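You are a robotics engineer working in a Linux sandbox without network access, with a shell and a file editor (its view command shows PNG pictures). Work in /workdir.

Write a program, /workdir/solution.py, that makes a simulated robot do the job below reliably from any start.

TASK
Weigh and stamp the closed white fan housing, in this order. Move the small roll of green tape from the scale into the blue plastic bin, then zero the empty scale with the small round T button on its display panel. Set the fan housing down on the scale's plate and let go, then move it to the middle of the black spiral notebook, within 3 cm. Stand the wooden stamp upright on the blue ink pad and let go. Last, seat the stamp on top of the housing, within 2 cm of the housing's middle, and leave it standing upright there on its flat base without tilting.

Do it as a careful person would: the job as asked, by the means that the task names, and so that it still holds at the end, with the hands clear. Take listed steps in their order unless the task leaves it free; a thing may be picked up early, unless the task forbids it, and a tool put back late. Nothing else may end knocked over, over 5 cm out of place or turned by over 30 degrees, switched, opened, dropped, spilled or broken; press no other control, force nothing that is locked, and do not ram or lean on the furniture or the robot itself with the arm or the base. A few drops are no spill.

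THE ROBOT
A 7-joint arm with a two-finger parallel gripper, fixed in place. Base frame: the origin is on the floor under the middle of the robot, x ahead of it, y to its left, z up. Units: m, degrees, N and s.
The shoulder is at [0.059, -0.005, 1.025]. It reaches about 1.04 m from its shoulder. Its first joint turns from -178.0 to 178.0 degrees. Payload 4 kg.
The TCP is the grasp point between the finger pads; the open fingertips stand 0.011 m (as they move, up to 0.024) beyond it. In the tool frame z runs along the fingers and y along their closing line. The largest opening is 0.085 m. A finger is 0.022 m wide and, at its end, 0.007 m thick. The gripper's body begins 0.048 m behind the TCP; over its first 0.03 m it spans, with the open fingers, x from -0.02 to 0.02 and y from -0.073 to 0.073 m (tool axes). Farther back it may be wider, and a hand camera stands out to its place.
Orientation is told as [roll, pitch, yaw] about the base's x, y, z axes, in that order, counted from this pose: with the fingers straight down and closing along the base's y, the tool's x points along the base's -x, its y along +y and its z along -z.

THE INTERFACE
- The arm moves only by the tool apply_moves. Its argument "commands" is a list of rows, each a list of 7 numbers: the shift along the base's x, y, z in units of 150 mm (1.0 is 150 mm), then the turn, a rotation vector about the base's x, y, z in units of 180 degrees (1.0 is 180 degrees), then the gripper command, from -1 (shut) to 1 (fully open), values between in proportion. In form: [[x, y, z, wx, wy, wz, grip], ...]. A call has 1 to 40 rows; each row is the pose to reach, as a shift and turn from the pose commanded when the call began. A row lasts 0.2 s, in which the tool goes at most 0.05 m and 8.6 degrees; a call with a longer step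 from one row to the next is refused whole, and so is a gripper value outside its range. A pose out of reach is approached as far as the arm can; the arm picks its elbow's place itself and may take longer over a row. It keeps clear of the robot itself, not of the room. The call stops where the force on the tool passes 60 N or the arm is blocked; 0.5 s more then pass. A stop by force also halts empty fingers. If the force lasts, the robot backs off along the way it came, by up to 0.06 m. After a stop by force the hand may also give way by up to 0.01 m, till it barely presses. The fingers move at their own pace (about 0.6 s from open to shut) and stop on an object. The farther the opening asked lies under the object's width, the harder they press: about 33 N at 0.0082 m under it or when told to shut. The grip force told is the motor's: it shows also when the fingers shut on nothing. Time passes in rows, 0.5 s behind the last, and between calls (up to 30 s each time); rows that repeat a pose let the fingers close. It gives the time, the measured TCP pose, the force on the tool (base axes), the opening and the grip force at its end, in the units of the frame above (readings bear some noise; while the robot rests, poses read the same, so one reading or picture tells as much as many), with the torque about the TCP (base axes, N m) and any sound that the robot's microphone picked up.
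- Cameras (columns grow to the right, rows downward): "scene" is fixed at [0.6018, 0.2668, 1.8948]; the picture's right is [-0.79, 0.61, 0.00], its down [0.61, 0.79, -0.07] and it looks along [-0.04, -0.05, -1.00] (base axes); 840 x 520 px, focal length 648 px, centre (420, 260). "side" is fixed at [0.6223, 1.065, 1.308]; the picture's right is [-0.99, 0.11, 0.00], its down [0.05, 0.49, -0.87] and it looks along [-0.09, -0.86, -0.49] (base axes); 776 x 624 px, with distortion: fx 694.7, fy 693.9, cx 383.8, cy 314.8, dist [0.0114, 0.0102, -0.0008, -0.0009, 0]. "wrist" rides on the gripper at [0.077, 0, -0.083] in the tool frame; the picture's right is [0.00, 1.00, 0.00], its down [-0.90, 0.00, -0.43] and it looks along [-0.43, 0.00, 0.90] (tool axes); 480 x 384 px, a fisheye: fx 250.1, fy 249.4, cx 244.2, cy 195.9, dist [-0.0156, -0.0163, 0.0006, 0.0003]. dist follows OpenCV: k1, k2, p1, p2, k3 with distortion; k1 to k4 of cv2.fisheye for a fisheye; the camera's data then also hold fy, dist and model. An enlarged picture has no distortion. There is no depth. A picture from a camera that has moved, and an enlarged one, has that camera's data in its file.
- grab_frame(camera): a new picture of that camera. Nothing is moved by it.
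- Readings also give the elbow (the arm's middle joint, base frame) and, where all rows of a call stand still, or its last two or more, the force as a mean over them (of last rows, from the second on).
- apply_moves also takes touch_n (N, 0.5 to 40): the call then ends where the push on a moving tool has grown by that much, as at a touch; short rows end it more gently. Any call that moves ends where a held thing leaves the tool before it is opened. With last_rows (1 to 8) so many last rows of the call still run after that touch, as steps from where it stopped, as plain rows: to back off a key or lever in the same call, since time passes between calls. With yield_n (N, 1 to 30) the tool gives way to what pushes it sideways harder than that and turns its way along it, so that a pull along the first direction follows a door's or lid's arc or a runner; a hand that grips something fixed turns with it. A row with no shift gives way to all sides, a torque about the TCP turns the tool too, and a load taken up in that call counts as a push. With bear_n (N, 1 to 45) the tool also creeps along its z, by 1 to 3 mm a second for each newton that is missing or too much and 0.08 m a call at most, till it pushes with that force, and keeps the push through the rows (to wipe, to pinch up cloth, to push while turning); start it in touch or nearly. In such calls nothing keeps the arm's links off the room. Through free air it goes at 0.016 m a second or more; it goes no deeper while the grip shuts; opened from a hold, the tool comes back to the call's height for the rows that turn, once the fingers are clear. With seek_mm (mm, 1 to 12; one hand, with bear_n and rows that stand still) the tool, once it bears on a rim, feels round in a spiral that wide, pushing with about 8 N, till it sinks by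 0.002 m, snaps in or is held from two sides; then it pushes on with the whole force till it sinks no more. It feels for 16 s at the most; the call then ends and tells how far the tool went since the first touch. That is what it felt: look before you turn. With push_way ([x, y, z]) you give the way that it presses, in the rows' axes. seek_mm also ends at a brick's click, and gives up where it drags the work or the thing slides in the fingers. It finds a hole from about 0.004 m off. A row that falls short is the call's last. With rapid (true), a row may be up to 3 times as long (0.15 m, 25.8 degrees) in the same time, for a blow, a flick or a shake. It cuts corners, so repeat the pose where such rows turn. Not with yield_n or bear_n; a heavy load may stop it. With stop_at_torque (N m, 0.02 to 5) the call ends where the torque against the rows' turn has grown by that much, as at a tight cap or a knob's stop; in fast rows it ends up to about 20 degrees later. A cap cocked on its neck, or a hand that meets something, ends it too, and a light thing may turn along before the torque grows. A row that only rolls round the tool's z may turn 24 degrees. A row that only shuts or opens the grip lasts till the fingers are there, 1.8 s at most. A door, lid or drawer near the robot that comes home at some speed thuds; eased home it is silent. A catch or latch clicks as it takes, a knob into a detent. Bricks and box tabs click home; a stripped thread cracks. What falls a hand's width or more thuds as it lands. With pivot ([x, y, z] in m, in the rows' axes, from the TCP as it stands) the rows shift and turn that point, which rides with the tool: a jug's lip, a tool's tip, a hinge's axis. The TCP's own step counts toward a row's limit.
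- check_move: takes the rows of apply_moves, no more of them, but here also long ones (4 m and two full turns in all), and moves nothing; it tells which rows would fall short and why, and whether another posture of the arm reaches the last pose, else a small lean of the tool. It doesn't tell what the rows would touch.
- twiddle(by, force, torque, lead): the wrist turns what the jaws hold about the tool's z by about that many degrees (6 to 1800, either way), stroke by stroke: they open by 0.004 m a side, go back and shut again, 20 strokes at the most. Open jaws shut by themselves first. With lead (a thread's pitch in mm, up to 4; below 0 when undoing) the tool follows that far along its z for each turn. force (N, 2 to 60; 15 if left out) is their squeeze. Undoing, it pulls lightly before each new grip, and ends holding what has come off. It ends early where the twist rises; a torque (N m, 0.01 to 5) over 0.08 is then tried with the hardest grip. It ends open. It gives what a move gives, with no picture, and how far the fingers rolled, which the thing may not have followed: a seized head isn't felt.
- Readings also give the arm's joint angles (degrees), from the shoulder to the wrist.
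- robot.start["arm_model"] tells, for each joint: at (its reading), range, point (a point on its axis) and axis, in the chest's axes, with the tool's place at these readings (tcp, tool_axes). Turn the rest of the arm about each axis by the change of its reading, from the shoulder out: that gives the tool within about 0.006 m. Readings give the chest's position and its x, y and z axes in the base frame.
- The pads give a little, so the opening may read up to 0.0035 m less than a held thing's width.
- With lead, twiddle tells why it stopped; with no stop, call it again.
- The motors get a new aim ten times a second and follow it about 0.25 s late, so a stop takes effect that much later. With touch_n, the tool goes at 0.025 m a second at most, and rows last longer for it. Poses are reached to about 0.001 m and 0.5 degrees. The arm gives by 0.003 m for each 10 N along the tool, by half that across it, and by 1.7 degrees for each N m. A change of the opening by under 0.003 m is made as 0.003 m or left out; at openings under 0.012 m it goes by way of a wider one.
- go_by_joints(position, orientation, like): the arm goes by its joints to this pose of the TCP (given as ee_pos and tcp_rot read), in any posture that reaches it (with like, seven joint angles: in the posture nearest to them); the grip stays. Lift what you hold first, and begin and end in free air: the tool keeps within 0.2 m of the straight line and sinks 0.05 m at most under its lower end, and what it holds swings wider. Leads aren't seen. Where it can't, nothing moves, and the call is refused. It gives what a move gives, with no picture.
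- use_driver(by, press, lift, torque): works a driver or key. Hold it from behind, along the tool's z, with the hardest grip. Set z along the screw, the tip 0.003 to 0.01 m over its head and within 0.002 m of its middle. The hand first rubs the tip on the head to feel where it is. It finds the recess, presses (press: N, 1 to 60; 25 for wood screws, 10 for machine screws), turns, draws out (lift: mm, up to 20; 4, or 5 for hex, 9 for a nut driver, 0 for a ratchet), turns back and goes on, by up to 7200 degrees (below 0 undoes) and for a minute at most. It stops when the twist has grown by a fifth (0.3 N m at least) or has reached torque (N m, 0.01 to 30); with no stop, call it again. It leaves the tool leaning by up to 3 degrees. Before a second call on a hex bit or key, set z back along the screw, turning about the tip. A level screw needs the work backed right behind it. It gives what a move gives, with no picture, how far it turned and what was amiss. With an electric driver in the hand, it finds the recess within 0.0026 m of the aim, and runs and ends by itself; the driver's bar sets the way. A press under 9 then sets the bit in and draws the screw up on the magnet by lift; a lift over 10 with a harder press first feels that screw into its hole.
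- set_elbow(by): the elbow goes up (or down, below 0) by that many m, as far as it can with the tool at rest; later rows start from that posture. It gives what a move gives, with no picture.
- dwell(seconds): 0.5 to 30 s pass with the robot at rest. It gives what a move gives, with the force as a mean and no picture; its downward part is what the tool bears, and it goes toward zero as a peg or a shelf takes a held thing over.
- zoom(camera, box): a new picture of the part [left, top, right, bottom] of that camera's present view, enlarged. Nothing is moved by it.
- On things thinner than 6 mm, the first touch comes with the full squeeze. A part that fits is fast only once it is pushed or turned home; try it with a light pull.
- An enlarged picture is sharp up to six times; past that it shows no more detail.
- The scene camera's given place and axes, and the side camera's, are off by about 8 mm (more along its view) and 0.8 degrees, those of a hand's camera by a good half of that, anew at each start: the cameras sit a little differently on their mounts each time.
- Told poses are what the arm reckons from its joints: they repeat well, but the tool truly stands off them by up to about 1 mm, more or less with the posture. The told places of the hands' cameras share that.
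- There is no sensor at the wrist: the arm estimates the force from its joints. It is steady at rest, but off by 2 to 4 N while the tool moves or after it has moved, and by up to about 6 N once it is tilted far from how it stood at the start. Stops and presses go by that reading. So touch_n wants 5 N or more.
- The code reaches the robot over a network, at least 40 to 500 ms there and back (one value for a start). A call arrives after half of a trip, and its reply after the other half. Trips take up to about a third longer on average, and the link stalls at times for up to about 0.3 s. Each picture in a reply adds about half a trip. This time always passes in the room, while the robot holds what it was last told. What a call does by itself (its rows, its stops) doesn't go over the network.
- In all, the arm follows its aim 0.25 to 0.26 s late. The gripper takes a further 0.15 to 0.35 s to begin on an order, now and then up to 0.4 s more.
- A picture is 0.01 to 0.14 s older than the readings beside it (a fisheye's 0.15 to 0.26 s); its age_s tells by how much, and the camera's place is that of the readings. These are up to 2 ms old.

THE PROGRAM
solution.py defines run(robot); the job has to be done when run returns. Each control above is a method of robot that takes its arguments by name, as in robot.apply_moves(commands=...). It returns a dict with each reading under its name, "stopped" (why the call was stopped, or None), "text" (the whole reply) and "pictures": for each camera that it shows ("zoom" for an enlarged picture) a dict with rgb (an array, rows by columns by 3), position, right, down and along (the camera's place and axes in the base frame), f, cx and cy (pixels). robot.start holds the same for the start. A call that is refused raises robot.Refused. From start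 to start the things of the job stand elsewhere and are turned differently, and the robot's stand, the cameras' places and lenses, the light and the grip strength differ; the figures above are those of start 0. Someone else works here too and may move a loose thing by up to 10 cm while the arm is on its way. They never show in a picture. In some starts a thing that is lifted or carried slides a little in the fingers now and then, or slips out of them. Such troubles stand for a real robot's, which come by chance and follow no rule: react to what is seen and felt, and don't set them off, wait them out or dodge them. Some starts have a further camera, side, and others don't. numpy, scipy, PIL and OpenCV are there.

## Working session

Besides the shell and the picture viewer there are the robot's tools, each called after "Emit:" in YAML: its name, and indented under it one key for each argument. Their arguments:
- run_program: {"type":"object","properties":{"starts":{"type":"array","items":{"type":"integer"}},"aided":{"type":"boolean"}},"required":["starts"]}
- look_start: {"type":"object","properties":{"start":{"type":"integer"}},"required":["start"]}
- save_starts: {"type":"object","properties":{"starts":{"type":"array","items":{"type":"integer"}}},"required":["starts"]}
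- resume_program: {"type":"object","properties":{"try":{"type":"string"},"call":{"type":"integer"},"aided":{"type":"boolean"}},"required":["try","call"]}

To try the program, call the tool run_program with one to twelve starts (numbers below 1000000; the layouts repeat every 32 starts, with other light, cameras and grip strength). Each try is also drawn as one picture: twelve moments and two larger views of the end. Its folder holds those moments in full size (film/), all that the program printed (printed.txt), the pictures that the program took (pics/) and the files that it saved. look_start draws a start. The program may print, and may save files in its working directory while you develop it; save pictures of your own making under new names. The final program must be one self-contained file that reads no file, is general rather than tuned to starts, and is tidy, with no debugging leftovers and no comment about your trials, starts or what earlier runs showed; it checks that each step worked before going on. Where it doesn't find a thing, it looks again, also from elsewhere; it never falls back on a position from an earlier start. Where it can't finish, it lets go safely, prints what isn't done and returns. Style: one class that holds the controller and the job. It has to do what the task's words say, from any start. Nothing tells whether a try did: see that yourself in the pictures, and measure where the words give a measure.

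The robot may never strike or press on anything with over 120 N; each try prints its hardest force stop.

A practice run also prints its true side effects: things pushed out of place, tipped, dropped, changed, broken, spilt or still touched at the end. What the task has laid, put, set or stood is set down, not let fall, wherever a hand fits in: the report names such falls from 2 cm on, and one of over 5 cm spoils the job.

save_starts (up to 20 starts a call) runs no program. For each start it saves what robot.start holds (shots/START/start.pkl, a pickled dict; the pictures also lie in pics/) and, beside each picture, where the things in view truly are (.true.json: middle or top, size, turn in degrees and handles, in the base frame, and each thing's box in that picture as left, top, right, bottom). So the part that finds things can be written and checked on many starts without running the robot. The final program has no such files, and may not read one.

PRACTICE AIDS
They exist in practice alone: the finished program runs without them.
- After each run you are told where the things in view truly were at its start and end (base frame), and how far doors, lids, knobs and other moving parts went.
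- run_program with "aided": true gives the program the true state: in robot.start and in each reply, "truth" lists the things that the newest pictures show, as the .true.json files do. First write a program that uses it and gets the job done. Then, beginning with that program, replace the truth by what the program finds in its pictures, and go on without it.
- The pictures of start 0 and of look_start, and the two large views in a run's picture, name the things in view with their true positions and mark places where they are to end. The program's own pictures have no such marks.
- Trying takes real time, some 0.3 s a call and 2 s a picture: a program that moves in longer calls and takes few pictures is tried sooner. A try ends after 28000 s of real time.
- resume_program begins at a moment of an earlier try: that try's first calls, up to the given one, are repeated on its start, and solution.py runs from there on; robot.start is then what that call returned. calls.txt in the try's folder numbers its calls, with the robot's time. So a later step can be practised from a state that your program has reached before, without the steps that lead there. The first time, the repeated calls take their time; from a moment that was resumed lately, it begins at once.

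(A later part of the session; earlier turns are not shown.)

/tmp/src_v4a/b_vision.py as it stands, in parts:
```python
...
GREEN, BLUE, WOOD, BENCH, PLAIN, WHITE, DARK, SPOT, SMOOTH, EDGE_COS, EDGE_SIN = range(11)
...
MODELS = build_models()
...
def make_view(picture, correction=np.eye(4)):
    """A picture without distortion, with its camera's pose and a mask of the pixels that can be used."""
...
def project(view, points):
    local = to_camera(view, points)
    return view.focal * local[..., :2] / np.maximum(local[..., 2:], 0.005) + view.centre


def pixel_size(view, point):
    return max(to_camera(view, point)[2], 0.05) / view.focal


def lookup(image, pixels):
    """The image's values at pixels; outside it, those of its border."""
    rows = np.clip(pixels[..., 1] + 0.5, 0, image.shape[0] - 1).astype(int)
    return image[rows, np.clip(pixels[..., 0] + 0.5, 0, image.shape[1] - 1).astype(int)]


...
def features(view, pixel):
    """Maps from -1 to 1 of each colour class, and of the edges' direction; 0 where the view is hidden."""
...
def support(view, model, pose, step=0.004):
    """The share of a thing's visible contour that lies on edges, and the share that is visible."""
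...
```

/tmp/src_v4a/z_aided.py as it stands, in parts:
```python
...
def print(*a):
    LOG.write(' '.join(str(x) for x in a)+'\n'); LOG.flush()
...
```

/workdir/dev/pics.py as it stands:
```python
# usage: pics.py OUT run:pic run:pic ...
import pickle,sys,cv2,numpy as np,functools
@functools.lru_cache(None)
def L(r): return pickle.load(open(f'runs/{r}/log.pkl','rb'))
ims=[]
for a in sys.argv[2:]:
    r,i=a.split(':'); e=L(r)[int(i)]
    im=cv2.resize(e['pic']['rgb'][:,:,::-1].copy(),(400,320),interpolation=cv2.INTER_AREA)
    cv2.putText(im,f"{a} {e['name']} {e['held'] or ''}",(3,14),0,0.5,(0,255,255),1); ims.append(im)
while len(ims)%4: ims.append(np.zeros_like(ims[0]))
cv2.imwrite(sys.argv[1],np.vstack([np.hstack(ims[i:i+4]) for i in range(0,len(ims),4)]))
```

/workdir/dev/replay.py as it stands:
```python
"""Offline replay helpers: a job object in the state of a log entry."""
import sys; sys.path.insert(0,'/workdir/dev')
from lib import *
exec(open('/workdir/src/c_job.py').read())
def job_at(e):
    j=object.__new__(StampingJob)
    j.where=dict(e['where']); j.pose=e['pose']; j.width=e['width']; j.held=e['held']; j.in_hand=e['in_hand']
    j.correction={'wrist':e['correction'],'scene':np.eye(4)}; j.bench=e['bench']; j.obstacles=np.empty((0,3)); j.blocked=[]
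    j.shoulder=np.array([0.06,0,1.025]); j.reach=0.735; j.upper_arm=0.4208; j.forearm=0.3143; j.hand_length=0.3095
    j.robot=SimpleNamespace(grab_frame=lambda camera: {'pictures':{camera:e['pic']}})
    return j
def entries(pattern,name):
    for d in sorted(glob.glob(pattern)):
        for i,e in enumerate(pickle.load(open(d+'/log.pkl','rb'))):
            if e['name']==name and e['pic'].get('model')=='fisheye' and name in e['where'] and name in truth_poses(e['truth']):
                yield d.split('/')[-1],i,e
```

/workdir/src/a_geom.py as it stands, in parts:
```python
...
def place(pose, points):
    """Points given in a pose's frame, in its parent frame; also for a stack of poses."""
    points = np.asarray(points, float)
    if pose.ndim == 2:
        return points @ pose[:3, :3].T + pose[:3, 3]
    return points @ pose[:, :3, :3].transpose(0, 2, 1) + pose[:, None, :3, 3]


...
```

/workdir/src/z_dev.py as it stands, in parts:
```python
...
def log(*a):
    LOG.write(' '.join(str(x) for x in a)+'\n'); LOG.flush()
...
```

```bash
cd /workdir && cat src/b_vision.py
```

```text
# ------------------------------------------------------------------------------------------ vision

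GREEN, BLUE, WOOD, BENCH, PLAIN, WHITE, DARK, SPOT, SMOOTH, EDGE_COS, EDGE_SIN = range(11)


def patch(x, y, z, width, length, columns, rows):
    """A level grid of points."""
    return np.array([(x + dx * width, y + dy * length, z) for dx, dy in
                     product(np.linspace(-0.5, 0.5, columns), np.linspace(-0.5, 0.5, rows))])


def block(x, y, width, length, low, high, radius=0.0):
    return np.vstack([rectangle(x, y, z, width, length, radius) for z in (low, high)])


def spread(outline, step):
    return resample(outline, step)[0]


def fallen_stamp(parts, way, tilt):
    """What the stamp looks like when it lies on a side or an end of its base, with its handle so far tilted."""
    turn, wide, high = (0, 0.029, 0.014) if way == "side" else (90, 0.014, 0.029)
    rest = frame(turn=(tilt, 0, 0)) @ frame((0, 0, -0.03), (0, 0, turn))

    def both_sides(*spots):
        return place(frame(turn=(0, 0, -turn)), np.vstack([spots, np.multiply(spots, (-1, 1, 1))]))

    return dict(
        parts=[np.vstack([parts[0], rectangle(0, 0, 0, 0.054, 0.024)]), *parts[1:]], period=360,
        marks=[both_sides((wide, high, 0.005), (wide, high, 0.019))[[0, 1, 3, 2]]],
        rest=raised(rest, -place(rest, np.vstack(parts))[:, 2].min()),
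        colours=[(WOOD, 2, both_sides((0, 0, 0.045), (0.004, 0, 0.055), (0.009, 0, 0.064), (0.005, 0, 0.071))),
                 (WOOD, 1.2, both_sides((wide - 0.003, high, 0.01), (wide - 0.003, high, 0.015))),
                 (WOOD, -1.5, both_sides((0.019, 0, 0.045), (0.022, 0, 0.055), (0.023, 0, 0.066), (0.02, 0, 0.078),
                                         (0.008, 0, 0.087))),
                 (WOOD, -0.8, both_sides((0.008, high, -0.002), (wide + 0.008, high, 0.012)))])


def build_models():
    """What each thing looks like, in its own frame.

    parts: convex pieces of its body; marks: outlines drawn on top of it; colours: (feature, weight, points)
    that the picture should show there, or not if the weight is negative; period: the turn after which it
    looks the same; rest: how it lies. The stamp has further entries for the ways in which it falls over.
    """
    x, top, left, right = np.array([
        (-0.0975, 0.014, -0.003, -0.032), (-0.08, 0.0164, 0.011, -0.023), (-0.07, 0.018, 0.017, -0.019),
        (-0.06, 0.019, 0.0215, -0.017), (-0.05, 0.021, 0.0247, -0.0155), (-0.04, 0.022, 0.0265, -0.0155),
        (0.0, 0.0243, 0.0303, -0.0193), (0.022, 0.0244, 0.032, -0.0213), (0.069, 0.0244, 0.0336, -0.0224)]).T
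    left, right = np.column_stack([x, left, top - 0.001]), np.column_stack([x, right, top - 0.001])
    fan = circle(0.069, 0.0056, 0.024, 0.028)
    shell = [np.vstack([left[a:b], right[a:b]]) for a, b in ((0, 2), (1, 4), (3, 6), (5, 9))] + [fan]
    spine = spread(np.linspace(left, right, 5)[1:4].mean(axis=0), 0.012)
    hub = frame((0.069, 0.0056, 0.0244))
    arc = np.radians(np.linspace(15, 75, 5))
    sector = np.vstack([np.column_stack([r * np.cos(arc), r * np.sin(arc), 0 * arc])[::way]
                        for r, way in ((0.0152, 1), (0.0072, -1))])
    sectors = [place(hub @ frame(turn=(0, 0, turn)), sector) for turn in range(0, 360, 90)]
    knob = np.vstack([circle(0, 0, z, r) for z, r in ((0.0465, 0.007), (0.058, 0.013), (0.068, 0.0143),
                                                      (0.076, 0.011))])
    lettering, cover = patch(0.0046, 0.0454, 0.013, 0.048, 0.01, 7, 3), patch(0.004, 0, 0.013, 0.124, 0.19, 7, 11)
    cover = cover[(abs(cover - lettering.mean(axis=0)) > (0.036, 0.016, 1)).any(axis=1)]
    models = {
        "tape": dict(
            parts=[np.vstack([circle(0, 0, z, 0.031) for z in (0, 0.019)])],
            marks=[circle(0, 0, 0.019, 0.0203), circle(0, 0, 0.019, 0.0173)], period=1,
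            colours=[(GREEN, 2, circle(0, 0, 0.019, 0.0257)), (GREEN, -1, circle(0, 0, 0.01, 0.042)[::2]),
                     (GREEN, -1, circle(0, 0, 0.019, 0.014)[::3])]),
        "bin": dict(
            parts=[np.vstack([block(0, 0, 0.128, 0.164, 0.061, 0.066, 0.01), rectangle(0, 0, 0, 0.104, 0.139)])],
            marks=[rectangle(0, 0, 0.066, 0.1185, 0.1545, 0.005)], period=180,
            colours=[(BLUE, 2, spread(rectangle(0, 0, 0.066, 0.114, 0.150), 0.015)),
                     (BLUE, -2, spread(rectangle(0, 0, 0.05, 0.160, 0.200), 0.02))]),
        "scale": dict(
            parts=[block(0, 0, 0.1675, 0.217, 0.004, 0.018, 0.018)],
            marks=[rectangle(0, 0, 0.018, 0.1675, 0.217, 0.018), rectangle(0, -0.085, 0.018, 0.06, 0.024),
                   circle(*BUTTON, 0.009)], period=360,
            colours=[(PLAIN, 2, spread(rectangle(0, 0, 0.018, 0.148, 0.198, 0.01), 0.025)),
                     (PLAIN, -1, spread(rectangle(0, 0, 0.01, 0.196, 0.246), 0.03)),
                     (SPOT, 1, circle(*BUTTON, 0.006)[::6]), (DARK, -1, patch(0, 0.06, 0.018, 0.12, 0.05, 4, 2))]),
        "housing": dict(
            parts=[np.vstack([part, part * (1, 1, 0.1)]) for part in shell],
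            marks=[*sectors, circle(-0.054, 0.004, 0.021, 0.0028), np.vstack([right, fan[28:], fan[:9], left[::-1]])],
            period=360,
            colours=[(WHITE, 1.5, np.vstack([spine[spine[:, 0] < 0.05], place(hub, circle(0, 0, 0, 0.022)[::4])])),
                     (SMOOTH, 1, spine[abs(spine[:, 0]) < 0.042]),
                     (SPOT, 1.5, np.array([sector.mean(axis=0) for sector in sectors]))]),
        "notebook": dict(
            parts=[block(0.0022, 0, 0.1484, 0.2092, 0, 0.013)], marks=[], period=360,
            colours=[(DARK, 2, cover[::2]), (SMOOTH, 2.5, cover), (SMOOTH, -1, lettering),
                     (DARK, -0.8, spread(rectangle(0, 0, 0.006, 0.185, 0.24), 0.03))]),
        "pad": dict(
            parts=[block(0, 0, 0.108, 0.071, 0, 0.014), block(0, 0.0725, 0.108, 0.07, 0, 0.005)],
            marks=[rectangle(0, 0, 0.014, 0.0992, 0.062)], period=360,
            colours=[(BLUE, 2, spread(rectangle(0, 0, 0.014, 0.086, 0.05), 0.014)),
                     (BLUE, -1.5, spread(rectangle(0, 0, 0.014, 0.114, 0.077), 0.018)),
                     (PLAIN, 1, patch(0, 0.073, 0.003, 0.08, 0.04, 4, 3))]),
        "stamp": dict(
            parts=[block(0, 0, 0.0575, 0.0275, 0.005, 0.019, 0.002), knob,
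                   np.vstack([circle(0, 0, z, 0.007) for z in (0.02, 0.047)])], marks=[], period=180,
            colours=[(WOOD, 1.5, patch(0, 0, 0.0185, 0.048, 0.018, 6, 3)), (WOOD, 1, circle(0, 0, 0.066, 0.008)[::6]),
                     (WOOD, -1.5, spread(rectangle(0, 0, 0.012, 0.082, 0.056), 0.012))]),
    }
    for way, tilt in (("side", 89), ("side", 101), ("end", 106), ("end", 121)):
        models[f"stamp on its {way} at {tilt}"] = fallen_stamp(models["stamp"]["parts"], way, tilt)
    return {name: SimpleNamespace(**{"rest": np.eye(4), **model}) for name, model in models.items()}


MODELS = build_models()
SKIN = {name: np.vstack([spread(part, 0.004) for part in MODELS[name].parts]) for name in SIZE}


def finger_marks(opening):
    """The outlines of the finger pads and of their light edge strips, in the tool frame."""
    strip = [(0.011, 0.0015, -0.003), (0.011, 0.0066, -0.003), (0.011, 0.0066, -0.0375), (0.011, 0.0015, -0.0375)]
    face = [(0.009, 0, 0), (-0.009, 0, 0), (-0.011, 0, -0.002), (-0.011, 0, -0.0375), (0.011, 0.0015, -0.0375),
            (0.011, 0.0015, -0.002)]
    return SimpleNamespace(parts=[], marks=[np.add(mark, (0, opening / 2, fingertip(opening))) * (1, side, 1)
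                                            for mark in (strip, face) for side in (1, -1)])


def ramp(value, low, high):
    return np.clip((value - low) / (high - low), 0, 1)


def balanced(rgb):
    """The picture without its colour cast, which is judged from what is nearly grey."""
    pixels = rgb[::4, ::4].reshape(-1, 3)
    grey = pixels[(pixels.min(axis=1) > 0.72 * pixels.max(axis=1) + 0.02) & (pixels.max(axis=1) < 0.95)]
    if len(grey) < 200:
        return rgb
    return np.minimum(rgb / np.median(grey / grey.mean(axis=1, keepdims=True), axis=0), 1)


def make_view(picture, correction=np.eye(4)):
    """A picture without distortion, with its camera's pose and a mask of the pixels that can be used."""
    pose = frame(picture["position"])
    pose[:3, :3] = np.column_stack([picture["right"], picture["down"], picture["along"]])
    rgb, focal, centre = picture["rgb"].astype(np.float32) / 255, picture["f"], (picture["cx"], picture["cy"])
    usable = np.ones(rgb.shape[:2], np.uint8)
    if picture.get("model") == "fisheye":
        lens = np.array([[focal, 0, centre[0]], [0, picture["fy"], centre[1]], [0, 0, 1]])
        size = (int(rgb.shape[1] * 1.75), int(rgb.shape[0] * 1.6))
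        usable = cv2.circle(0 * usable, tuple(int(c) for c in centre), int(focal * 0.98), 1, -1)
        focal, centre = focal * 1.2, (size[0] / 2, size[1] / 2)
        flat = np.array([[focal, 0, centre[0]], [0, focal, centre[1]], [0, 0, 1]])
        maps = cv2.fisheye.initUndistortRectifyMap(lens, np.array(picture["dist"], float), np.eye(3), flat, size,
                                                   cv2.CV_32FC1)
        rgb, usable = cv2.remap(rgb, *maps, cv2.INTER_CUBIC).clip(0, 1), cv2.remap(usable, *maps, cv2.INTER_NEAREST)
    usable = cv2.erode(usable, np.ones((5, 5), np.uint8), borderValue=0)
    return SimpleNamespace(rgb=balanced(cv2.GaussianBlur(rgb, (0, 0), 0.8)), usable=usable, pose=pose @ correction,
                           focal=focal, centre=np.array(centre))


def to_camera(view, points):
    return (points - view.pose[:3, 3]) @ view.pose[:3, :3]


def project(view, points):
    local = to_camera(view, points)
    return view.focal * local[..., :2] / np.maximum(local[..., 2:], 0.005) + view.centre


def pixel_size(view, point):
    return max(to_camera(view, point)[2], 0.05) / view.focal


def lookup(image, pixels):
    """The image's values at pixels; outside it, those of its border."""
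    rows = np.clip(pixels[..., 1] + 0.5, 0, image.shape[0] - 1).astype(int)
    return image[rows, np.clip(pixels[..., 0] + 0.5, 0, image.shape[1] - 1).astype(int)]


def silhouette(view, parts, margin=0):
    """A mask of the pixels that convex parts cover."""
    mask = np.zeros_like(view.usable)
    for part in parts:
        cv2.fillConvexPoly(mask, cv2.convexHull(project(view, part).round().astype(np.int32)), 1)
    return cv2.dilate(mask, np.ones((2 * margin + 1, 2 * margin + 1), np.uint8))


def without(view, parts, margin=3):
    """The view with what these parts hide left out."""
    return SimpleNamespace(**{**vars(view), "usable": view.usable & (1 - silhouette(view, parts, margin))})


def features(view, pixel):
    """Maps from -1 to 1 of each colour class, and of the edges' direction; 0 where the view is hidden."""
    hue, saturation, value = cv2.split(cv2.cvtColor(view.rgb, cv2.COLOR_RGB2HSV))
    saturation = saturation * value / (value + 0.05)
    coloured = ramp(saturation, 0.14, 0.28)
    plain = ramp(saturation, 0.38, 0.22)
    width = 2 * int(0.012 / pixel) + 1
    around = cv2.morphologyEx(value, cv2.MORPH_CLOSE, np.ones((width, width), np.uint8))
    blur = max(0.002 / pixel, 1.0)
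    soft = cv2.GaussianBlur(view.rgb, (0, 0), blur)
    dx, dy = (cv2.Sobel(soft, -1, *order) * blur * 0.31 for order in ((1, 0), (0, 1)))
    xx, yy, xy = (cv2.transform(square, np.ones((1, 3))) for square in (dx * dx, dy * dy, dx * dy))
    energy = xx + yy + 0.07 ** 2
    classes = [coloured * ramp(abs(wrap(hue - middle)), half + 8, half - 8)
               for middle, half in ((112, 32), (226, 24), (32, 17), (168, 24))]
    classes += [plain, plain * ramp(value, 0.45, 0.65), plain * ramp(value, 0.68, 0.5),
                ramp(value / (around + 0.02), 0.85, 0.6), 0.07 ** 2 / energy]
    maps = [2 * shade - 1 for shade in classes] + [(xx - yy) / energy, 2 * xy / energy]
    return np.stack(maps, axis=-1).astype(np.float32) * view.usable[..., None]


def contour(view, model, pose, step):
    """Points of a thing's silhouette and marks (in its frame), and the edge's normal in the picture at each."""
    pixels = [project(view, place(pose, part)).astype(np.float32) for part in model.parts]
    corners = [cv2.convexHull(part, returnPoints=False).ravel() for part in pixels]
    points, directions = [], []
    for index, outline in enumerate([part[hull] for part, hull in zip(model.parts, corners)] + model.marks):
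        along, direction = resample(outline, step)
        keep = np.ones(len(along), bool)
        if index < len(pixels) > 1:
            seen = project(view, place(pose, along))
            for other, (part, hull) in enumerate(zip(pixels, corners)):
                sides = np.roll(part[hull], -1, axis=0) - part[hull]
                inward = sides[:, ::-1] * (-1, 1) / (np.linalg.norm(sides, axis=1, keepdims=True) + 1e-9)
                depth = (seen @ inward.T - (part[hull] * inward).sum(axis=1)).min(axis=1)
                keep &= (depth < -0.3) | (other == index)
        points.append(along[keep])
        directions.append(direction[keep])
    points, directions = np.vstack(points), np.vstack(directions)
    tangent = project(view, place(pose, points + 1e-4 * directions)) - project(view, place(pose, points))
    return points, tangent[:, ::-1] * (1, -1) / (np.linalg.norm(tangent, axis=1, keepdims=True) + 1e-9)


def edges_near(view, pixels, normals, reach):
    """For each pixel: how far along its normal the likeliest edge lies, and how clear that is (0 to 1)."""
    steps = np.arange(-int(reach) - 2, int(reach) + 3)
    line = pixels[:, None] + steps[:, None] * normals[:, None]
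    profile = sum(cv2.remap(view.rgb, (line + shift * normals[:, None, ::-1] * (1, -1)).astype(np.float32), None,
                            cv2.INTER_LINEAR) for shift in (-1.5, 0, 1.5)) / 3
    slope = np.linalg.norm(profile[:, 2:] - profile[:, :-2], axis=-1)
    before, at, after = slope[:, :-2], slope[:, 1:-1], slope[:, 2:]
    clear = at ** 2 / (at ** 2 + 0.05 ** 2) * ((at >= before) & (at > after))
    rank = clear * at ** 0.3 * np.exp(-(steps[2:-2] / reach) ** 2)
    best = (np.arange(len(pixels)), rank.argmax(axis=1))
    fraction = (after - before)[best] / np.maximum(2 * (2 * at - before - after)[best], 1e-6)
    return steps[2:-2][best[1]] + fraction.clip(-0.5, 0.5), clear[best] * lookup(view.usable, line).min(axis=1)


def refine(view, model, pose, leeway, reaches=(0.006, 0.005, 0.004, 0.003, 0.002, 0.002), step=0.004):
    """Fit a thing's pose to the edges in a view; leeway is how far it may shift and turn along the base's axes."""
    start, state, leeway = pose, np.zeros(6), np.array(leeway, float)

    def posed(change):
        moved = frame(turn=change[3:] * leeway[3:]) @ start
        moved[:3, 3] = start[:3, 3] + change[:3] * leeway[:3]
        return moved

    for reach in reaches:
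        reach = max(reach / pixel_size(view, pose[:3, 3]), 2.0)
        points, normals = contour(view, model, pose, step)
        pixels = project(view, place(pose, points))
        offset, clear = edges_near(view, pixels, normals, reach)
        slopes = np.column_stack([((project(view, place(posed(state + nudge), points)) - pixels) * normals).sum(axis=1)
                                  for nudge in 0.01 * np.eye(6)]) / 0.01
        change = np.zeros(6)
        for scale in (0.8, 0.5, 0.3, 0.2):
            weight = 0.3 * clear / (1 + ((offset - slopes @ change) / (scale * reach)) ** 2) ** 2
            change = np.linalg.solve(slopes.T @ (weight[:, None] * slopes) + np.eye(6),
                                     slopes.T @ (weight * offset) - state)
        state = state + change
        pose = posed(state)
    return pose


def support(view, model, pose, step=0.004):
    """The share of a thing's visible contour that lies on edges, and the share that is visible."""
    points, normals = contour(view, model, pose, step)
    pixels = project(view, place(pose, points))
    reach = max(0.0015 / pixel_size(view, pose[:3, 3]), 1.5)
    offset, clear = edges_near(view, pixels, normals, 2 * reach)
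    seen = lookup(view.usable, pixels)
    return (clear * np.exp(-(offset / reach) ** 2)).sum() / max(seen.sum(), 1), seen.mean()


def template(view, model, pose):
    """The features that a thing at a pose should show: points (in its frame), features and weights."""
    points, normals = contour(view, model, pose, 0.012)
    angle = 2 * np.arctan2(normals[:, 1], normals[:, 0])
    total = sum(abs(weight) for _, weight, _ in model.colours)
    groups = [(spots, feature, np.full(len(spots), weight / total / len(spots) / 2))
              for feature, weight, spots in model.colours]
    groups += [(points, EDGE_COS, np.cos(angle) / len(points) / 2), (points, EDGE_SIN, np.sin(angle) / len(points) / 2)]
    return (np.vstack([spots for spots, _, _ in groups]),
            np.concatenate([np.full(len(spots), feature) for spots, feature, _ in groups]),
            np.concatenate([weights for _, _, weights in groups]))


def respond(view, maps, positions, offsets, channels):
    """The features at offsets from each of many positions."""
    local = to_camera(view, positions).astype(np.float32)[:, None] + (offsets @ view.pose[:3, :3]).astype(np.float32)
    scale = np.float32(view.focal) / np.maximum(local[..., 2], 0.005)
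    column, row = (np.clip(local[..., axis] * scale + float(view.centre[axis] + 0.5), 0, maps.shape[1 - axis] - 1)
                   .astype(np.int32) for axis in (0, 1))
    return maps.ravel()[(row * maps.shape[1] + column) * maps.shape[2] + channels]


def lattice(centre, radius, step):
    """Positions on a level grid, up to a distance from its centre."""
    steps = step * np.arange(-int(radius / step), int(radius / step) + 1)
    offsets = np.stack(np.meshgrid(steps, steps, [0]), axis=-1).reshape(-1, 3)
    return centre + offsets[np.linalg.norm(offsets, axis=1) <= radius]


def match(view, maps, model, positions, turns):
    """How well the features suit a thing with each turn (rows) at each position (columns)."""
    scores = []
    for turn in turns:
        points, channels, weights = template(view, model, frame(np.median(positions, axis=0)) @ turn)
        scores.append(respond(view, maps, positions, place(turn, points), channels) @ weights)
    return np.array(scores)


def search(view, maps, model, positions, count=3):
    """The likeliest poses of a thing that rests at one of these positions, turned anyhow."""
    rest, (feature, _, spots) = model.rest, model.colours[0]
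    positions = positions[(respond(view, maps, positions, place(rest, spots[::2]), feature) > 0).mean(axis=1) > 0.15]
    if not len(positions):
        return []
    yaws = np.arange(0, model.period, 8.0)
    scores, poses = match(view, maps, model, positions, [frame(turn=(0, 0, yaw)) @ rest for yaw in yaws]), []
    for _ in range(count):
        turn, spot = np.unravel_index(scores.argmax(), scores.shape)
        distances = np.linalg.norm(positions - positions[spot], axis=1)
        scores[np.ix_(abs(wrap(yaws - yaws[turn])) < 30, distances < 0.025)] = -1
        near = lattice(positions[spot], 0.009, 0.0015)
        turns = [frame(turn=(0, 0, yaws[turn] + more)) @ rest for more in range(-8, 9, 2)]
        turn, spot = divmod(match(view, maps, model, near, turns).argmax(), len(near))
        poses.append(frame(near[spot]) @ turns[turn])
    return poses


def likeness(view, maps, model, pose):
    """How well a view shows a thing at a pose: up to 1 for its colours and 1 for its edges."""
    agreement = weights = 0
    for feature, weight, spots in model.colours:
        pixels = project(view, place(pose, spots))
        agreement += weight * lookup(maps[..., feature], pixels).mean()
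        weights += abs(weight) * (lookup(view.usable, pixels).mean() + 0.05)
    on_edges, seen = support(view, model, pose)
    return (agreement / weights + on_edges) * ramp(seen, 0.1, 0.35)


def camera_error(view, hand, opening):
    """The correction of the wrist camera's pose that puts the fingers where the picture shows them, or None."""
    model = finger_marks(opening)
    points, normals = contour(view, model, hand, 0.003)
    angle = 2 * np.arctan2(normals[:, 1], normals[:, 0])
    steps = np.arange(-0.012, 0.0125, 0.001)
    shifts = np.array(list(product(steps, steps, 1.5 * steps[::2]))) @ view.pose[:3, :3].T
    maps = features(view, 0.0012)
    scores = sum(respond(view, maps, shifts, place(hand, points), channel) @ weights
                 for channel, weights in ((EDGE_COS, np.cos(angle)), (EDGE_SIN, np.sin(angle))))
    seen = refine(view, model, frame(shifts[scores.argmax()]) @ hand, (0.004, 0.004, 0.004, 0.3, 0.3, 0.3),
                  (0.002, 0.0015, 0.001, 0.001), 0.0015)
    if support(view, model, seen, 0.0015)[0] < 0.6:
        return None
    return np.linalg.inv(view.pose) @ hand @ np.linalg.inv(seen) @ view.pose


def bare_bench(view, known):
    """A mask of the pixels that show the bench, thin wires and marks on it, or known parts."""
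    bench = (features(view, 0.001)[..., BENCH] > 0).astype(np.uint8) | silhouette(view, known, 4)
    return cv2.morphologyEx(bench, cv2.MORPH_CLOSE, np.ones((7, 7), np.uint8)) & view.usable


def standing_up(views, masks, ground):
    """Points of whatever hides, in one view, a piece of the ground that another view shows bare."""
    kernel = np.ones((5, 5), np.uint8)
    bare = np.any([lookup(cv2.erode(mask, kernel), project(view, ground)) for view, mask in zip(views, masks)], axis=0)
    points = []
    for view, mask in zip(views, masks):
        hidden = ground[bare & (lookup(cv2.erode(view.usable - mask, kernel), project(view, ground)) > 0)]
        rays = (view.pose[:3, 3] - hidden) / (view.pose[2, 3] - hidden[:, 2:])
        points += [hidden + height * rays for height in np.arange(0.008, 0.125, 0.004)]
    points = np.vstack(points)
    return points[~np.any([lookup(mask, project(view, points)) for view, mask in zip(views, masks)], axis=0)]
```

```bash
cd /workdir && python dev/pics.py /tmp/m.png 023_start149:42 023_start149:43 023_start149:45 023_start149:49 023_start149:23 023_start149:21 023_start147:23 023_start150:23 023_start145:5 023_start144:3 023_start142:0 023_start142:5
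```

```text
(no output)
```

View /tmp/m.png

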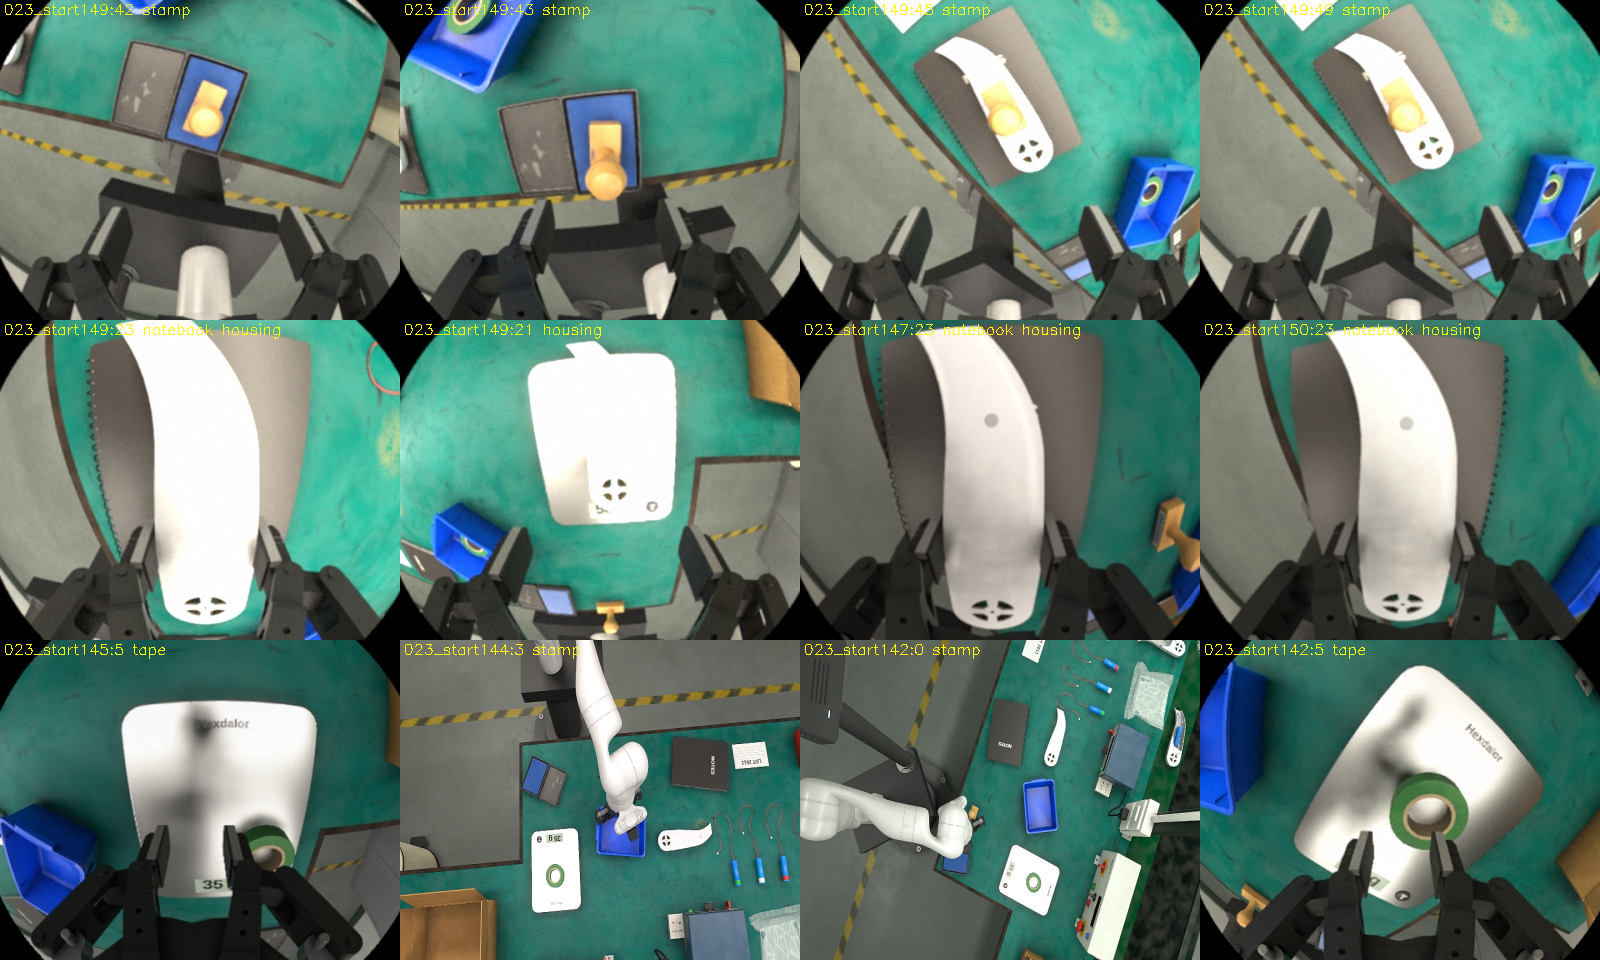

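```bash
cd /workdir && cat dev/lib.py | head -40; cat dev/ev.py; cat > /tmp/t1.py <<'E'
exec(open('dev/lib.py').read())
import pickle
L=pickle.load(open('runs/023_start149/log.pkl','rb'))
ims=[]
for i in (42,43,45,49):
    e=L[i]; v=make_view(e['pic'],e['correction']); p=e['where']['stamp']
    m=features(v,pixel_size(v,p[:3,3]))
    c=project(v,place(p,(0,0,0.04))).astype(int)
    sl=(slice(max(c[1]-70,0),c[1]+70),slice(max(c[0]-70,0),c[0]+70))
    for f,w,s in MODELS['stamp'].colours:
        px=project(v,place(p,s)); hsv=cv2.cvtColor(v.rgb,cv2.COLOR_RGB2HSV)
        print(i,w,np.round(lookup(m[...,f],px).mean(),2),np.round(np.median(lookup(v.rgb,px),0),2),np.round(np.percentile(lookup(hsv,px),[10,50,90],axis=0),2).tolist())
    print(support(v,MODELS['stamp'],p))
    a=cv2.resize((v.rgb[sl]*255).astype(np.uint8)[:,:,::-1],(400,400)); b=cv2.resize(((m[sl][...,WOOD]+1)*127).astype(np.uint8),(400,400))
    ims.append(np.vstack([a,cv2.cvtColor(b,cv2.COLOR_GRAY2BGR)]))
cv2.imwrite('/tmp/m.png',np.hstack(ims))
E
python /tmp/t1.py
```

```text
import sys,pickle,json,glob,time,numpy as np,cv2
exec(open('/workdir/src/a_geom.py').read()+open('/workdir/src/b_vision.py').read())
NAMES={'insulating tape':'tape','parts bin':'bin','closed fan housing':'housing','log book':'notebook','rubber stamp':'stamp'}
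def truth_poses(truth):
    out={}
    for t in truth:
        if t['name'] in NAMES:
            n=NAMES[t['name']]; p=frame((*t['centre'][:2],t['centre'][2]-SIZE[n][2]/2),(0,0,t['yaw']))
            if n=='bin': p=p@frame((0,-0.004,0))
            out[n]=(p,t.get('tilt',0))
        elif t['name']=='bench scale pan': out['scale']=(frame(t['top'],(0,0,t['yaw']))@frame((0,-0.018,-0.018)),0)
        elif t['name']=='ink pad' and 'top' in t: out['pad']=(frame(t['top'],(0,0,t['yaw']))@frame((0,0,-0.014)),0)
    return out
def start(s):
    d=pickle.load(open(f'/workdir/shots/{s}/start.pkl','rb'))
    d['truth']=[t for f in glob.glob(f'/workdir/shots/{s}/pics/*.true.json') for t in json.load(open(f))['things']]
    p=frame(d['ee_pos']); p[:3,:3]=Rotation.from_euler("xyz",d["tcp_rot"],degrees=True).as_matrix()*(-1,1,-1); d['pose']=p
    return d
def draw(view,items,k=1,gamma=1):
    im=(view.rgb[:,:,::-1]**gamma*255*(0.5+0.5*view.usable[...,None])).astype(np.uint8)
    im=cv2.resize(im,None,fx=k,fy=k,interpolation=cv2.INTER_CUBIC)
    for model,pose,col in items:
        p,_=contour(view,model,pose,0.003)
        for u,v in project(view,place(pose,p)): cv2.circle(im,(int(((u+.5)*k-.5)*16),int(((v+.5)*k-.5)*16)),16 if k>1 else 8,col,-1,cv2.LINE_AA,4)
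    return im
def grid(ims,nc):
    H=max(i.shape[0] for i in ims); W=max(i.shape[1] for i in ims)
    ims=[np.pad(i,((0,H-i.shape[0]),(0,W-i.shape[1]),(0,0))) for i in ims]
    while len(ims)%nc: ims.append(np.zeros_like(ims[0]))
    return np.vstack([np.hstack(ims[i:i+nc]) for i in range(0,len(ims),nc)])
"""Replay every logged wrist look; also with the remembered pose displaced, as if the thing had been moved."""
import sys; sys.path.insert(0,'/workdir/dev')
import replay; from replay import *
from multiprocessing import Pool
cv2.setNumThreads(1)
name=sys.argv[1]
def one(a):
    d,i,e=a; T=truth_poses(e['truth'])[name]; out=[]
    if T[1]>3: return None
    T=T[0]; rng=np.random.default_rng(i)
    for moved in (0,1):
        j=job_at(e); v=j.view('wrist')
        if j.held: j.track_load(v)
        if np.linalg.norm((j.where[name]-T)[:2,3])>0.025: j.where[name]=T
        if name not in OPENING: j.where[name]=raised(j.where[name],j.bench-j.where[name][2,3])
        if moved:
            a=rng.uniform(0,6.28); r=rng.uniform(0.03,0.1); j.where[name]=frame((r*np.cos(a),r*np.sin(a),0))@j.where[name]
        ok=j.look(name,v); out.append(np.linalg.norm((j.where[name]-T)[:2,3])*1000+100*(tilt_of(j.where[name])>1) if ok else -1)
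    return d,i,e['held'],out
E=[x for pat in sys.argv[2:] for x in entries(pat,name)]
with Pool(2) as P: R=[r for r in P.map(one,E,4) if r]
for k,lab in enumerate(('still','moved')):
    for held in (False,True):
        r=[x for x in R if bool(x[2])==held]
        if not r: continue
        e=np.array([x[3][k] for x in r]); print(name,lab,'held' if held else 'free',len(r),'notfound',(e<0).sum(),'err50/95',np.round(np.percentile(e[e>=0],[50,95]),1),'wrong',(e>8).sum(),[(x[0][4:],x[1],round(x[3][k])) for x in r if not 0<=x[3][k]<=8][:10])
42 1.5 0.19 [0.97 0.88 0.61] [[32.98, 0.25, 0.96], [45.24, 0.37, 0.97], [56.44, 0.48, 0.97]]
42 1 -0.66 [0.97 0.95 0.68] [[50.45, 0.18, 0.97], [55.22, 0.3, 0.97], [57.84, 0.33, 0.97]]
42 -1.5 -1.0 [0.32 0.44 0.76] [[222.51, 0.37, 0.36], [223.84, 0.58, 0.76], [235.04, 0.61, 0.85]]
(np.float64(0.9110976586679211), np.float64(1.0))
43 1.5 0.75 [0.97 0.8  0.52] [[30.07, 0.35, 0.89], [38.36, 0.46, 0.97], [48.57, 0.55, 0.97]]
43 1 0.93 [0.97 0.8  0.52] [[34.24, 0.41, 0.96], [36.61, 0.46, 0.97], [42.44, 0.51, 0.97]]
43 -1.5 -0.72 [0.29 0.41 0.59] [[34.65, 0.24, 0.25], [223.88, 0.51, 0.67], [230.32, 0.61, 0.95]]
(np.float64(0.761205623459387), np.float64(1.0))
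45 1.5 -0.66 [0.97 0.95 0.7 ] [[48.92, 0.14, 0.96], [56.12, 0.28, 0.97], [58.23, 0.39, 0.97]]
45 1 -1.0 [0.97 0.96 0.76] [[54.67, 0.09, 0.96], [57.43, 0.22, 0.97], [57.59, 0.3, 0.97]]
45 -1.5 -1.0 [0.62 0.57 0.57] [[1.96, 0.04, 0.39], [252.14, 0.08, 0.62], [351.54, 0.09, 1.0]]
(np.float64(0.6375252696873209), np.float64(1.0))
49 1.5 -0.65 [0.97 0.95 0.7 ] [[28.39, 0.05, 0.96], [53.12, 0.28, 0.97], [58.01, 0.38, 0.97]]
49 1 -0.55 [0.97 0.94 0.72] [[46.7, 0.11, 0.96], [52.74, 0.26, 0.97], [56.96, 0.38, 0.97]]
49 -1.5 -1.0 [0.69 0.65 0.69] [[1.91, 0.04, 0.39], [251.44, 0.08, 0.69], [354.57, 0.09, 1.0]]
(np.float64(0.22145194373927835), np.float64(1.0))
```

View /tmp/m.png

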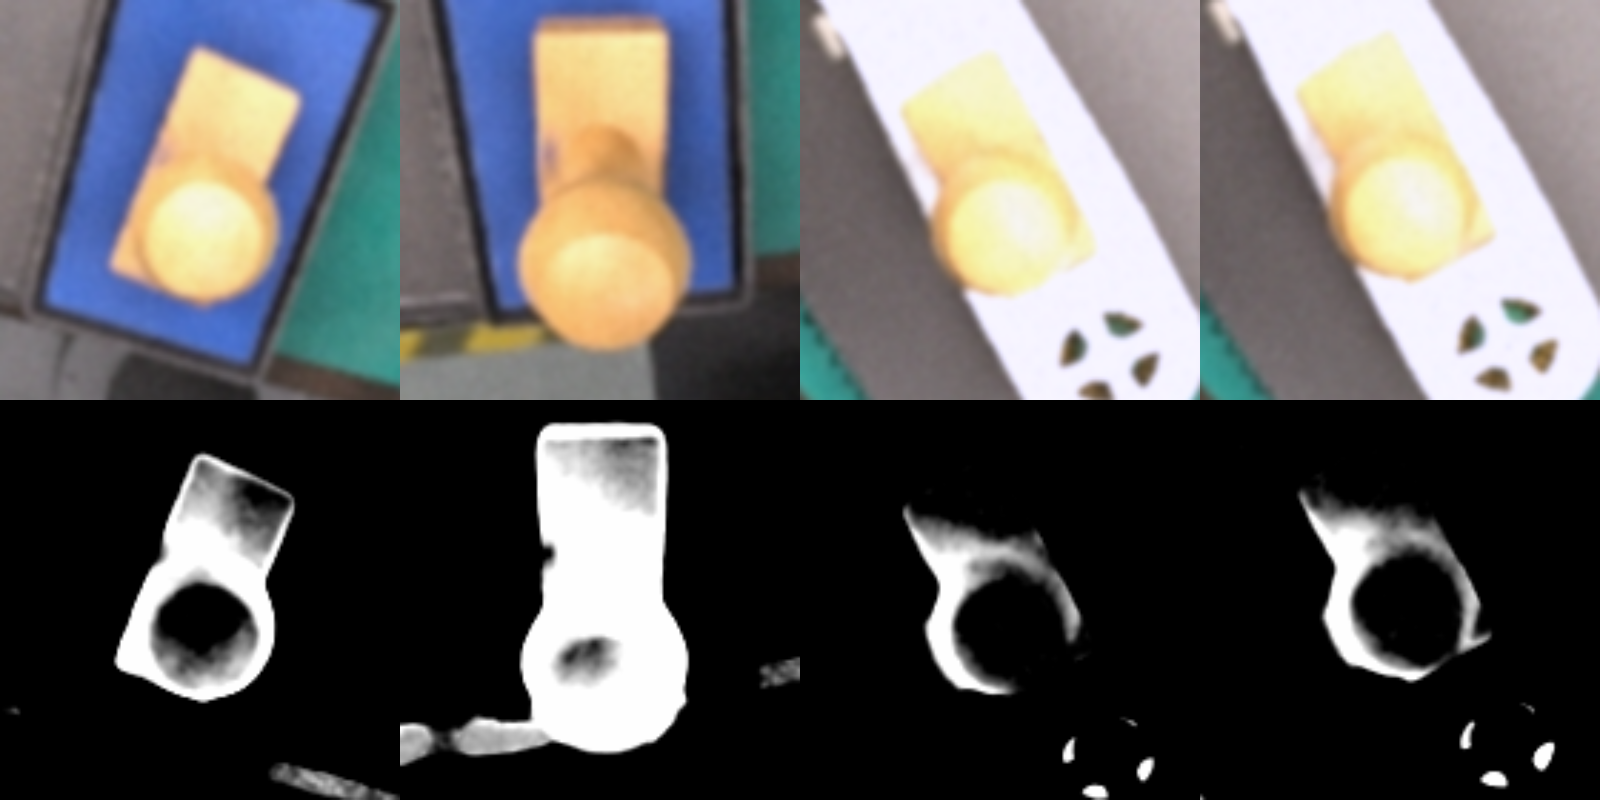

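```bash
cd /workdir && sed -n 12,45p runs/023_start142/dev.txt | cut -c1-260; echo; sed -n 8,16p runs/023_start150/dev.txt | cut -c1-330; head -3 runs/023_start150/calls.txt | cut -c1-300; cat dev/replay.py
```

```text
find scale pic1 [1.85 1.24 1.85 0.33] 0.3s at [0.5176 0.5156 0.7591] yaw -45 tilt 0 d=18.2 ERR [ 1.4 -0.6 -0.9] truetilt 0
calibrated [ 1.4 -2.8 -2.5] [-18.1   1.5   0.8] bench 0.7591
BRING tape bin
  #7 t=35.1 n=10  ee=[0.3034, 0.6144, 0.9195] err=[-0.2  1.2  0.4] w=0.0853 F=[0.6, -1.0, -1.1] j=[69, 56, 1, 40, 0, 84, 0]  
find bin pic2 [1.8  0.98 1.01 1.8 ] 0.3s at [0.3151 0.645  0.7591] yaw 73 tilt 0 d=1.7 ERR [ 2.2 -0.8 -0.9] truetilt 0
find pad pic3 [1.62 1.38 1.02] 0.7s at [0.3447 0.2524 0.7562] yaw 60 tilt 0 ERR [-0.3  2.4 -3.8] truetilt 0
find stamp pic3 [1.9  1.23 1.15 0.91 0.95 0.76 0.74 0.78 0.8  0.87 0.95 0.8  0.86 0.95
 0.96 1.39 1.46 1.38 1.45 0.93 0.91 1.33 0.9  1.41 1.44 1.15 0.61 1.9 ] 0.6s at [0.2303 0.3784 0.759 ] yaw 133 tilt 0 d=0.5 ERR [ 1.3  2.4 -0.5] truetilt 0
  #10 t=39.6 n=10  ee=[0.4989, 0.4915, 0.9367] err=[-0.4 -0.3 -0.1] w=0.0853 F=[0.3, -1.0, 1.1] j=[49, 50, 3, 50, -3, 75, 2]  
find tape pic4 [1.88 0.25 0.27 1.88] 0.1s at [0.5307 0.5281 0.777 ] yaw 8 tilt 0 d=1.3 ERR [ 1.7 -0.9 -0.5] truetilt 0
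obstacles tape 0
grasp tape [-0.021  0.006  0.028] head 75 lean [ 0. -0.] 0.6s
  #12 t=42.8 n=10  ee=[0.5092, 0.5308, 0.8801] err=[ 0.4  0.  -0.4] w=0.0368 F=[0.3, -0.5, 0.0] j=[49, 65, -2, 27, 2, 88, 33]  
  #13 t=45.4 n=10 {'touch_n': 10} ee=[0.5088, 0.5307, 0.8507] err=[-0.  -0.1  0.2] w=0.0368 F=[-0.9, -0.3, 1.2] j=[49, 66, -2, 31, 2, 83, 33]  
find tape pic5 [1.87 0.31 0.36 1.88] 0.1s at [0.53   0.529  0.7782] yaw 8 tilt 0 d=1.5 ERR [ 1.  -0.   0.7] truetilt 0
  #15 t=48.4 n=13 {'touch_n': 8} ee=[0.5082, 0.5314, 0.8194] err=[-0.  -0.2 12.8] w=0.0368 F=[0.0, -0.6, 1.4] j=[49, 67, -2, 34, 2, 79, 33] STOP stopped in row 11: the force on the tool changed by as much as was asked; the commanded po 
  #16 t=50.4 n=7  ee=[0.5084, 0.5315, 0.8695] err=[0.1 0.  0.1] w=0.0368 F=[-0.3, -0.8, -0.6] j=[49, 65, -2, 29, 2, 86, 33]  
pick tape PICKFAIL
  #17 t=53.2 n=11  ee=[0.3015, 0.6128, 0.9189] err=[-0.7  0.3 -0.2] w=0.0847 F=[1.0, -0.6, 0.8] j=[68, 56, 0, 41, 0, 84, 0]  
find bin pic6 [1.79 1.01 0.98 1.79] 0.5s at [0.3152 0.6452 0.7591] yaw 73 tilt 0 d=0.2 ERR [ 2.4 -0.6 -0.9] truetilt 0
find stamp pic7 [1.9  1.28 1.3  0.97 0.97 0.79 0.91 0.78 0.8  0.95 0.92 0.87 0.89 0.8
 0.86 1.39 1.46 1.35 1.46 0.84 0.84 1.33 0.88 1.36 1.46 1.02 0.52 1.9 ] 1.1s at [0.2303 0.3784 0.7589] yaw 134 tilt 0 d=0.3 ERR [ 1.3  2.4 -0.6] truetilt 0
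  #20 t=57.1 n=10  ee=[0.498, 0.4919, 0.9383] err=[ 0.5 -0.4  0.4] w=0.0847 F=[-0.5, 1.8, -0.9] j=[49, 50, 2, 50, -2, 76, 1]  
find tape pic8 [1.86 0.35 0.35 0.01] 0.2s at [0.4622 0.522  0.7772] yaw 8 tilt 0 d=68.2 ERR [ 2.2 -1.  -0.3] truetilt 0
obstacles tape 0
grasp tape [0.    0.022 0.028] head 0 lean [0. 0.] 0.8s
  #22 t=60.4 n=10  ee=[0.4593, 0.5436, 0.8796] err=[ 0.2 -0.2 -1. ] w=0.0371 F=[-0.4, -0.6, 0.7] j=[56, 60, 10, 39, -8, 82, -42]  
  #23 t=63.0 n=10 {'touch_n': 10} ee=[0.4592, 0.5442, 0.8504] err=[ 0.1  0.4 -0.2] w=0.0371 F=[-0.2, 0.2, 0.0] j=[56, 61, 10, 42, -9, 78, -42]  
find tape pic9 [1.81 0.34 0.37 0.13 1.81] 0.1s at [0.4617 0.522  0.7782] yaw 8 tilt 0 d=1.2 ERR [ 1.7 -1.   0.7] truetilt 0
  #25 t=66.4 n=13 {'touch_n': 8} ee=[0.4589, 0.5435, 0.8078] err=[ 0.2 -0.2  1.1] w=0.0371 F=[0.4, 0.9, 0.9] j=[57, 63, 9, 45, -8, 72, -42]  
  #26 t=67.8 n=2  ee=[0.4589, 0.5434, 0.8079] err=[ 0.  -0.1  0.1] w=0.0168 F=[0.5, 0.7, 1.0] j=[57, 63, 9, 45, -8, 72, -42]  
  #27 t=69.7 n=7  ee=[0.4586, 0.5436, 0.8279] err=[-0.2  0.1  0. ] w=0.0168 F=[0.9, 0.5, -1.8] j=[57, 62, 9, 44, -8, 74, -42]  
pick tape True
detour [[0.46, 0.54, 8.3], [0.45, 0.54, 9.63], [0.35, 0.5, 24.69], [0.29, 0.5, 40.68], [0.29, 0.61, 56.66], [0.31, 0.65, 60.26]] 0.2s

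 0.76 1.1  1.14 1.14 1.15 0.94 1.04 1.3  0.92 0.98 0.98 1.04 0.7 ] 13.9s at [0.2112 0.4364 0.7589] yaw 131 tilt 0 ERR [-1.8 10.4 -0.6] truetilt 0
JOINTS FAIL {'position': [-0.0422745211409708, 0.40735724165084525, 1.06], 'orientation': [0, 0, -75.906158381571], 'like': [104.093841618429, 15, 0, 85, 0, 80, 0]} it found no way there; nothing moved
  #3 t=20.9 n=15  ee=[-0.0408, 0.4002, 1.0656] err=[ 1.5 -7.2  5.6] w=0.0852 F=[-0.2, -1.3, -0.9] j=[92, 15, -16, 86, 4, 80, 11] STOP stopped in row 12: the arm was blocked (arm near the robot's body); the commanded pose is  
  #4 t=22.7 n=5  ee=[-0.0408, 0.4003, 1.0655] err=[ 0.   0.1 -0.1] w=0.0852 F=[-0.1, -1.3, -1.1] j=[92, 15, -16, 86, 4, 80, 11]  
  #6 t=27.7 n=19  ee=[0.5236, 0.4622, 0.9195] err=[ 0.4 -0.1 -0.5] w=0.0852 F=[-0.5, -0.4, 1.0] j=[48, 54, 10, 43, -9, 83, 4]  
find scale pic1 [1.69 1.31 0.57 0.92] 1.0s at [0.5515 0.4797 0.761 ] yaw -44 tilt 0 d=8.2 ERR [ 0.3 -1.6  1. ] truetilt 0
calibrated [-0.8 -2.3  2.7] [-5.  -6.4  0.4] bench 0.761
BRING tape bin
  #8 t=31.2 n=10  ee=[0.3287, 0.5861, 0.9213] err=[-0.8  0.5  0.3] w=0.0852 F=[0.3, -0.4, -0.2] j=[67, 53, 6, 46, -5, 82, 2]  
1 0.1 s grab_frame
2 20.9 s apply_moves
3 22.7 s apply_moves
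"""Offline replay helpers: a job object in the state of a log entry."""
import sys; sys.path.insert(0,'/workdir/dev')
from lib import *
exec(open('/workdir/src/c_job.py').read())
def job_at(e):
    j=object.__new__(StampingJob)
    j.where=dict(e['where']); j.pose=e['pose']; j.width=e['width']; j.held=e['held']; j.in_hand=e['in_hand']
    j.correction={'wrist':e['correction'],'scene':np.eye(4)}; j.bench=e['bench']; j.obstacles=np.empty((0,3)); j.blocked=[]
    j.shoulder=np.array([0.06,0,1.025]); j.reach=0.735; j.upper_arm=0.4208; j.forearm=0.3143; j.hand_length=0.3095
    j.robot=SimpleNamespace(grab_frame=lambda camera: {'pictures':{camera:e['pic']}})
    return j
def entries(pattern,name):
    for d in sorted(glob.glob(pattern)):
        for i,e in enumerate(pickle.load(open(d+'/log.pkl','rb'))):
            if e['name']==name and e['pic'].get('model')=='fisheye' and name in e['where'] and name in truth_poses(e['truth']):
                yield d.split('/')[-1],i,e
```

```bash
cd /workdir && cat > /tmp/t2.py <<'E'
import pickle,glob,numpy as np,cv2
R=[]
for d in sorted(glob.glob('runs/0[012]*_start*/log.pkl')):
    try: L=pickle.load(open(d,'rb'))
    except Exception as e: continue
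    if not isinstance(L,list) or not L or not isinstance(L[0],dict) or 'pic' not in L[0]: continue
    out=[]
    for cam in ('fisheye','scene'):
        v=[]
        for e in L:
            if 'pic' not in e: continue
            p=e['pic']
            if (p.get('model')=='fisheye')!=(cam=='fisheye'): continue
            rgb=p['rgb'][::4,::4].astype(np.float32)/255; h=cv2.cvtColor(rgb,cv2.COLOR_RGB2HSV)
            m=(abs(h[...,0]-168)<20)&(h[...,1]>0.35)
            if m.sum()>200: v.append(np.median(h[...,2][m]))
        out.append(np.median(v) if v else 0)
    R.append((round(float(out[0]),2),round(float(out[1]),2),d[5:-8]))
R.sort(); print(len(R)); print(R[:8]); print(R[-14:]); print(np.percentile([r[0] for r in R],[5,25,50,75,95])); print(np.percentile([r[1] for r in R if r[1]],[0,5,25,50,75,95,100]))
E
python /tmp/t2.py
```

```text
113
[(0.34, 0.44, '021_start131'), (0.34, 0.45, '022_start131'), (0.35, 0.0, '006_start27'), (0.35, 0.0, '007_start13'), (0.35, 0.37, '009_start10'), (0.35, 0.37, '021_start135'), (0.35, 0.37, '022_start135'), (0.35, 0.42, '011_start27')]
[(0.47, 0.48, '022_start128'), (0.48, 0.43, '023_start150'), (0.49, 0.0, '006_start4'), (0.49, 0.47, '022_start73'), (0.49, 0.5, '016_start4'), (0.5, 0.53, '009_start4'), (0.51, 0.38, '017_start108'), (0.51, 0.42, '010_start22'), (0.51, 0.51, '015_start42'), (0.51, 0.54, '016_start42'), (0.52, 0.37, '017_start103'), (0.53, 0.45, '017_start110'), (0.55, 0.5, '017_start106'), (0.65, 0.47, '023_start149')]
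[0.35 0.38 0.42 0.44 0.51]
[0.36   0.37   0.4    0.43   0.45   0.4905 0.54  ]
```

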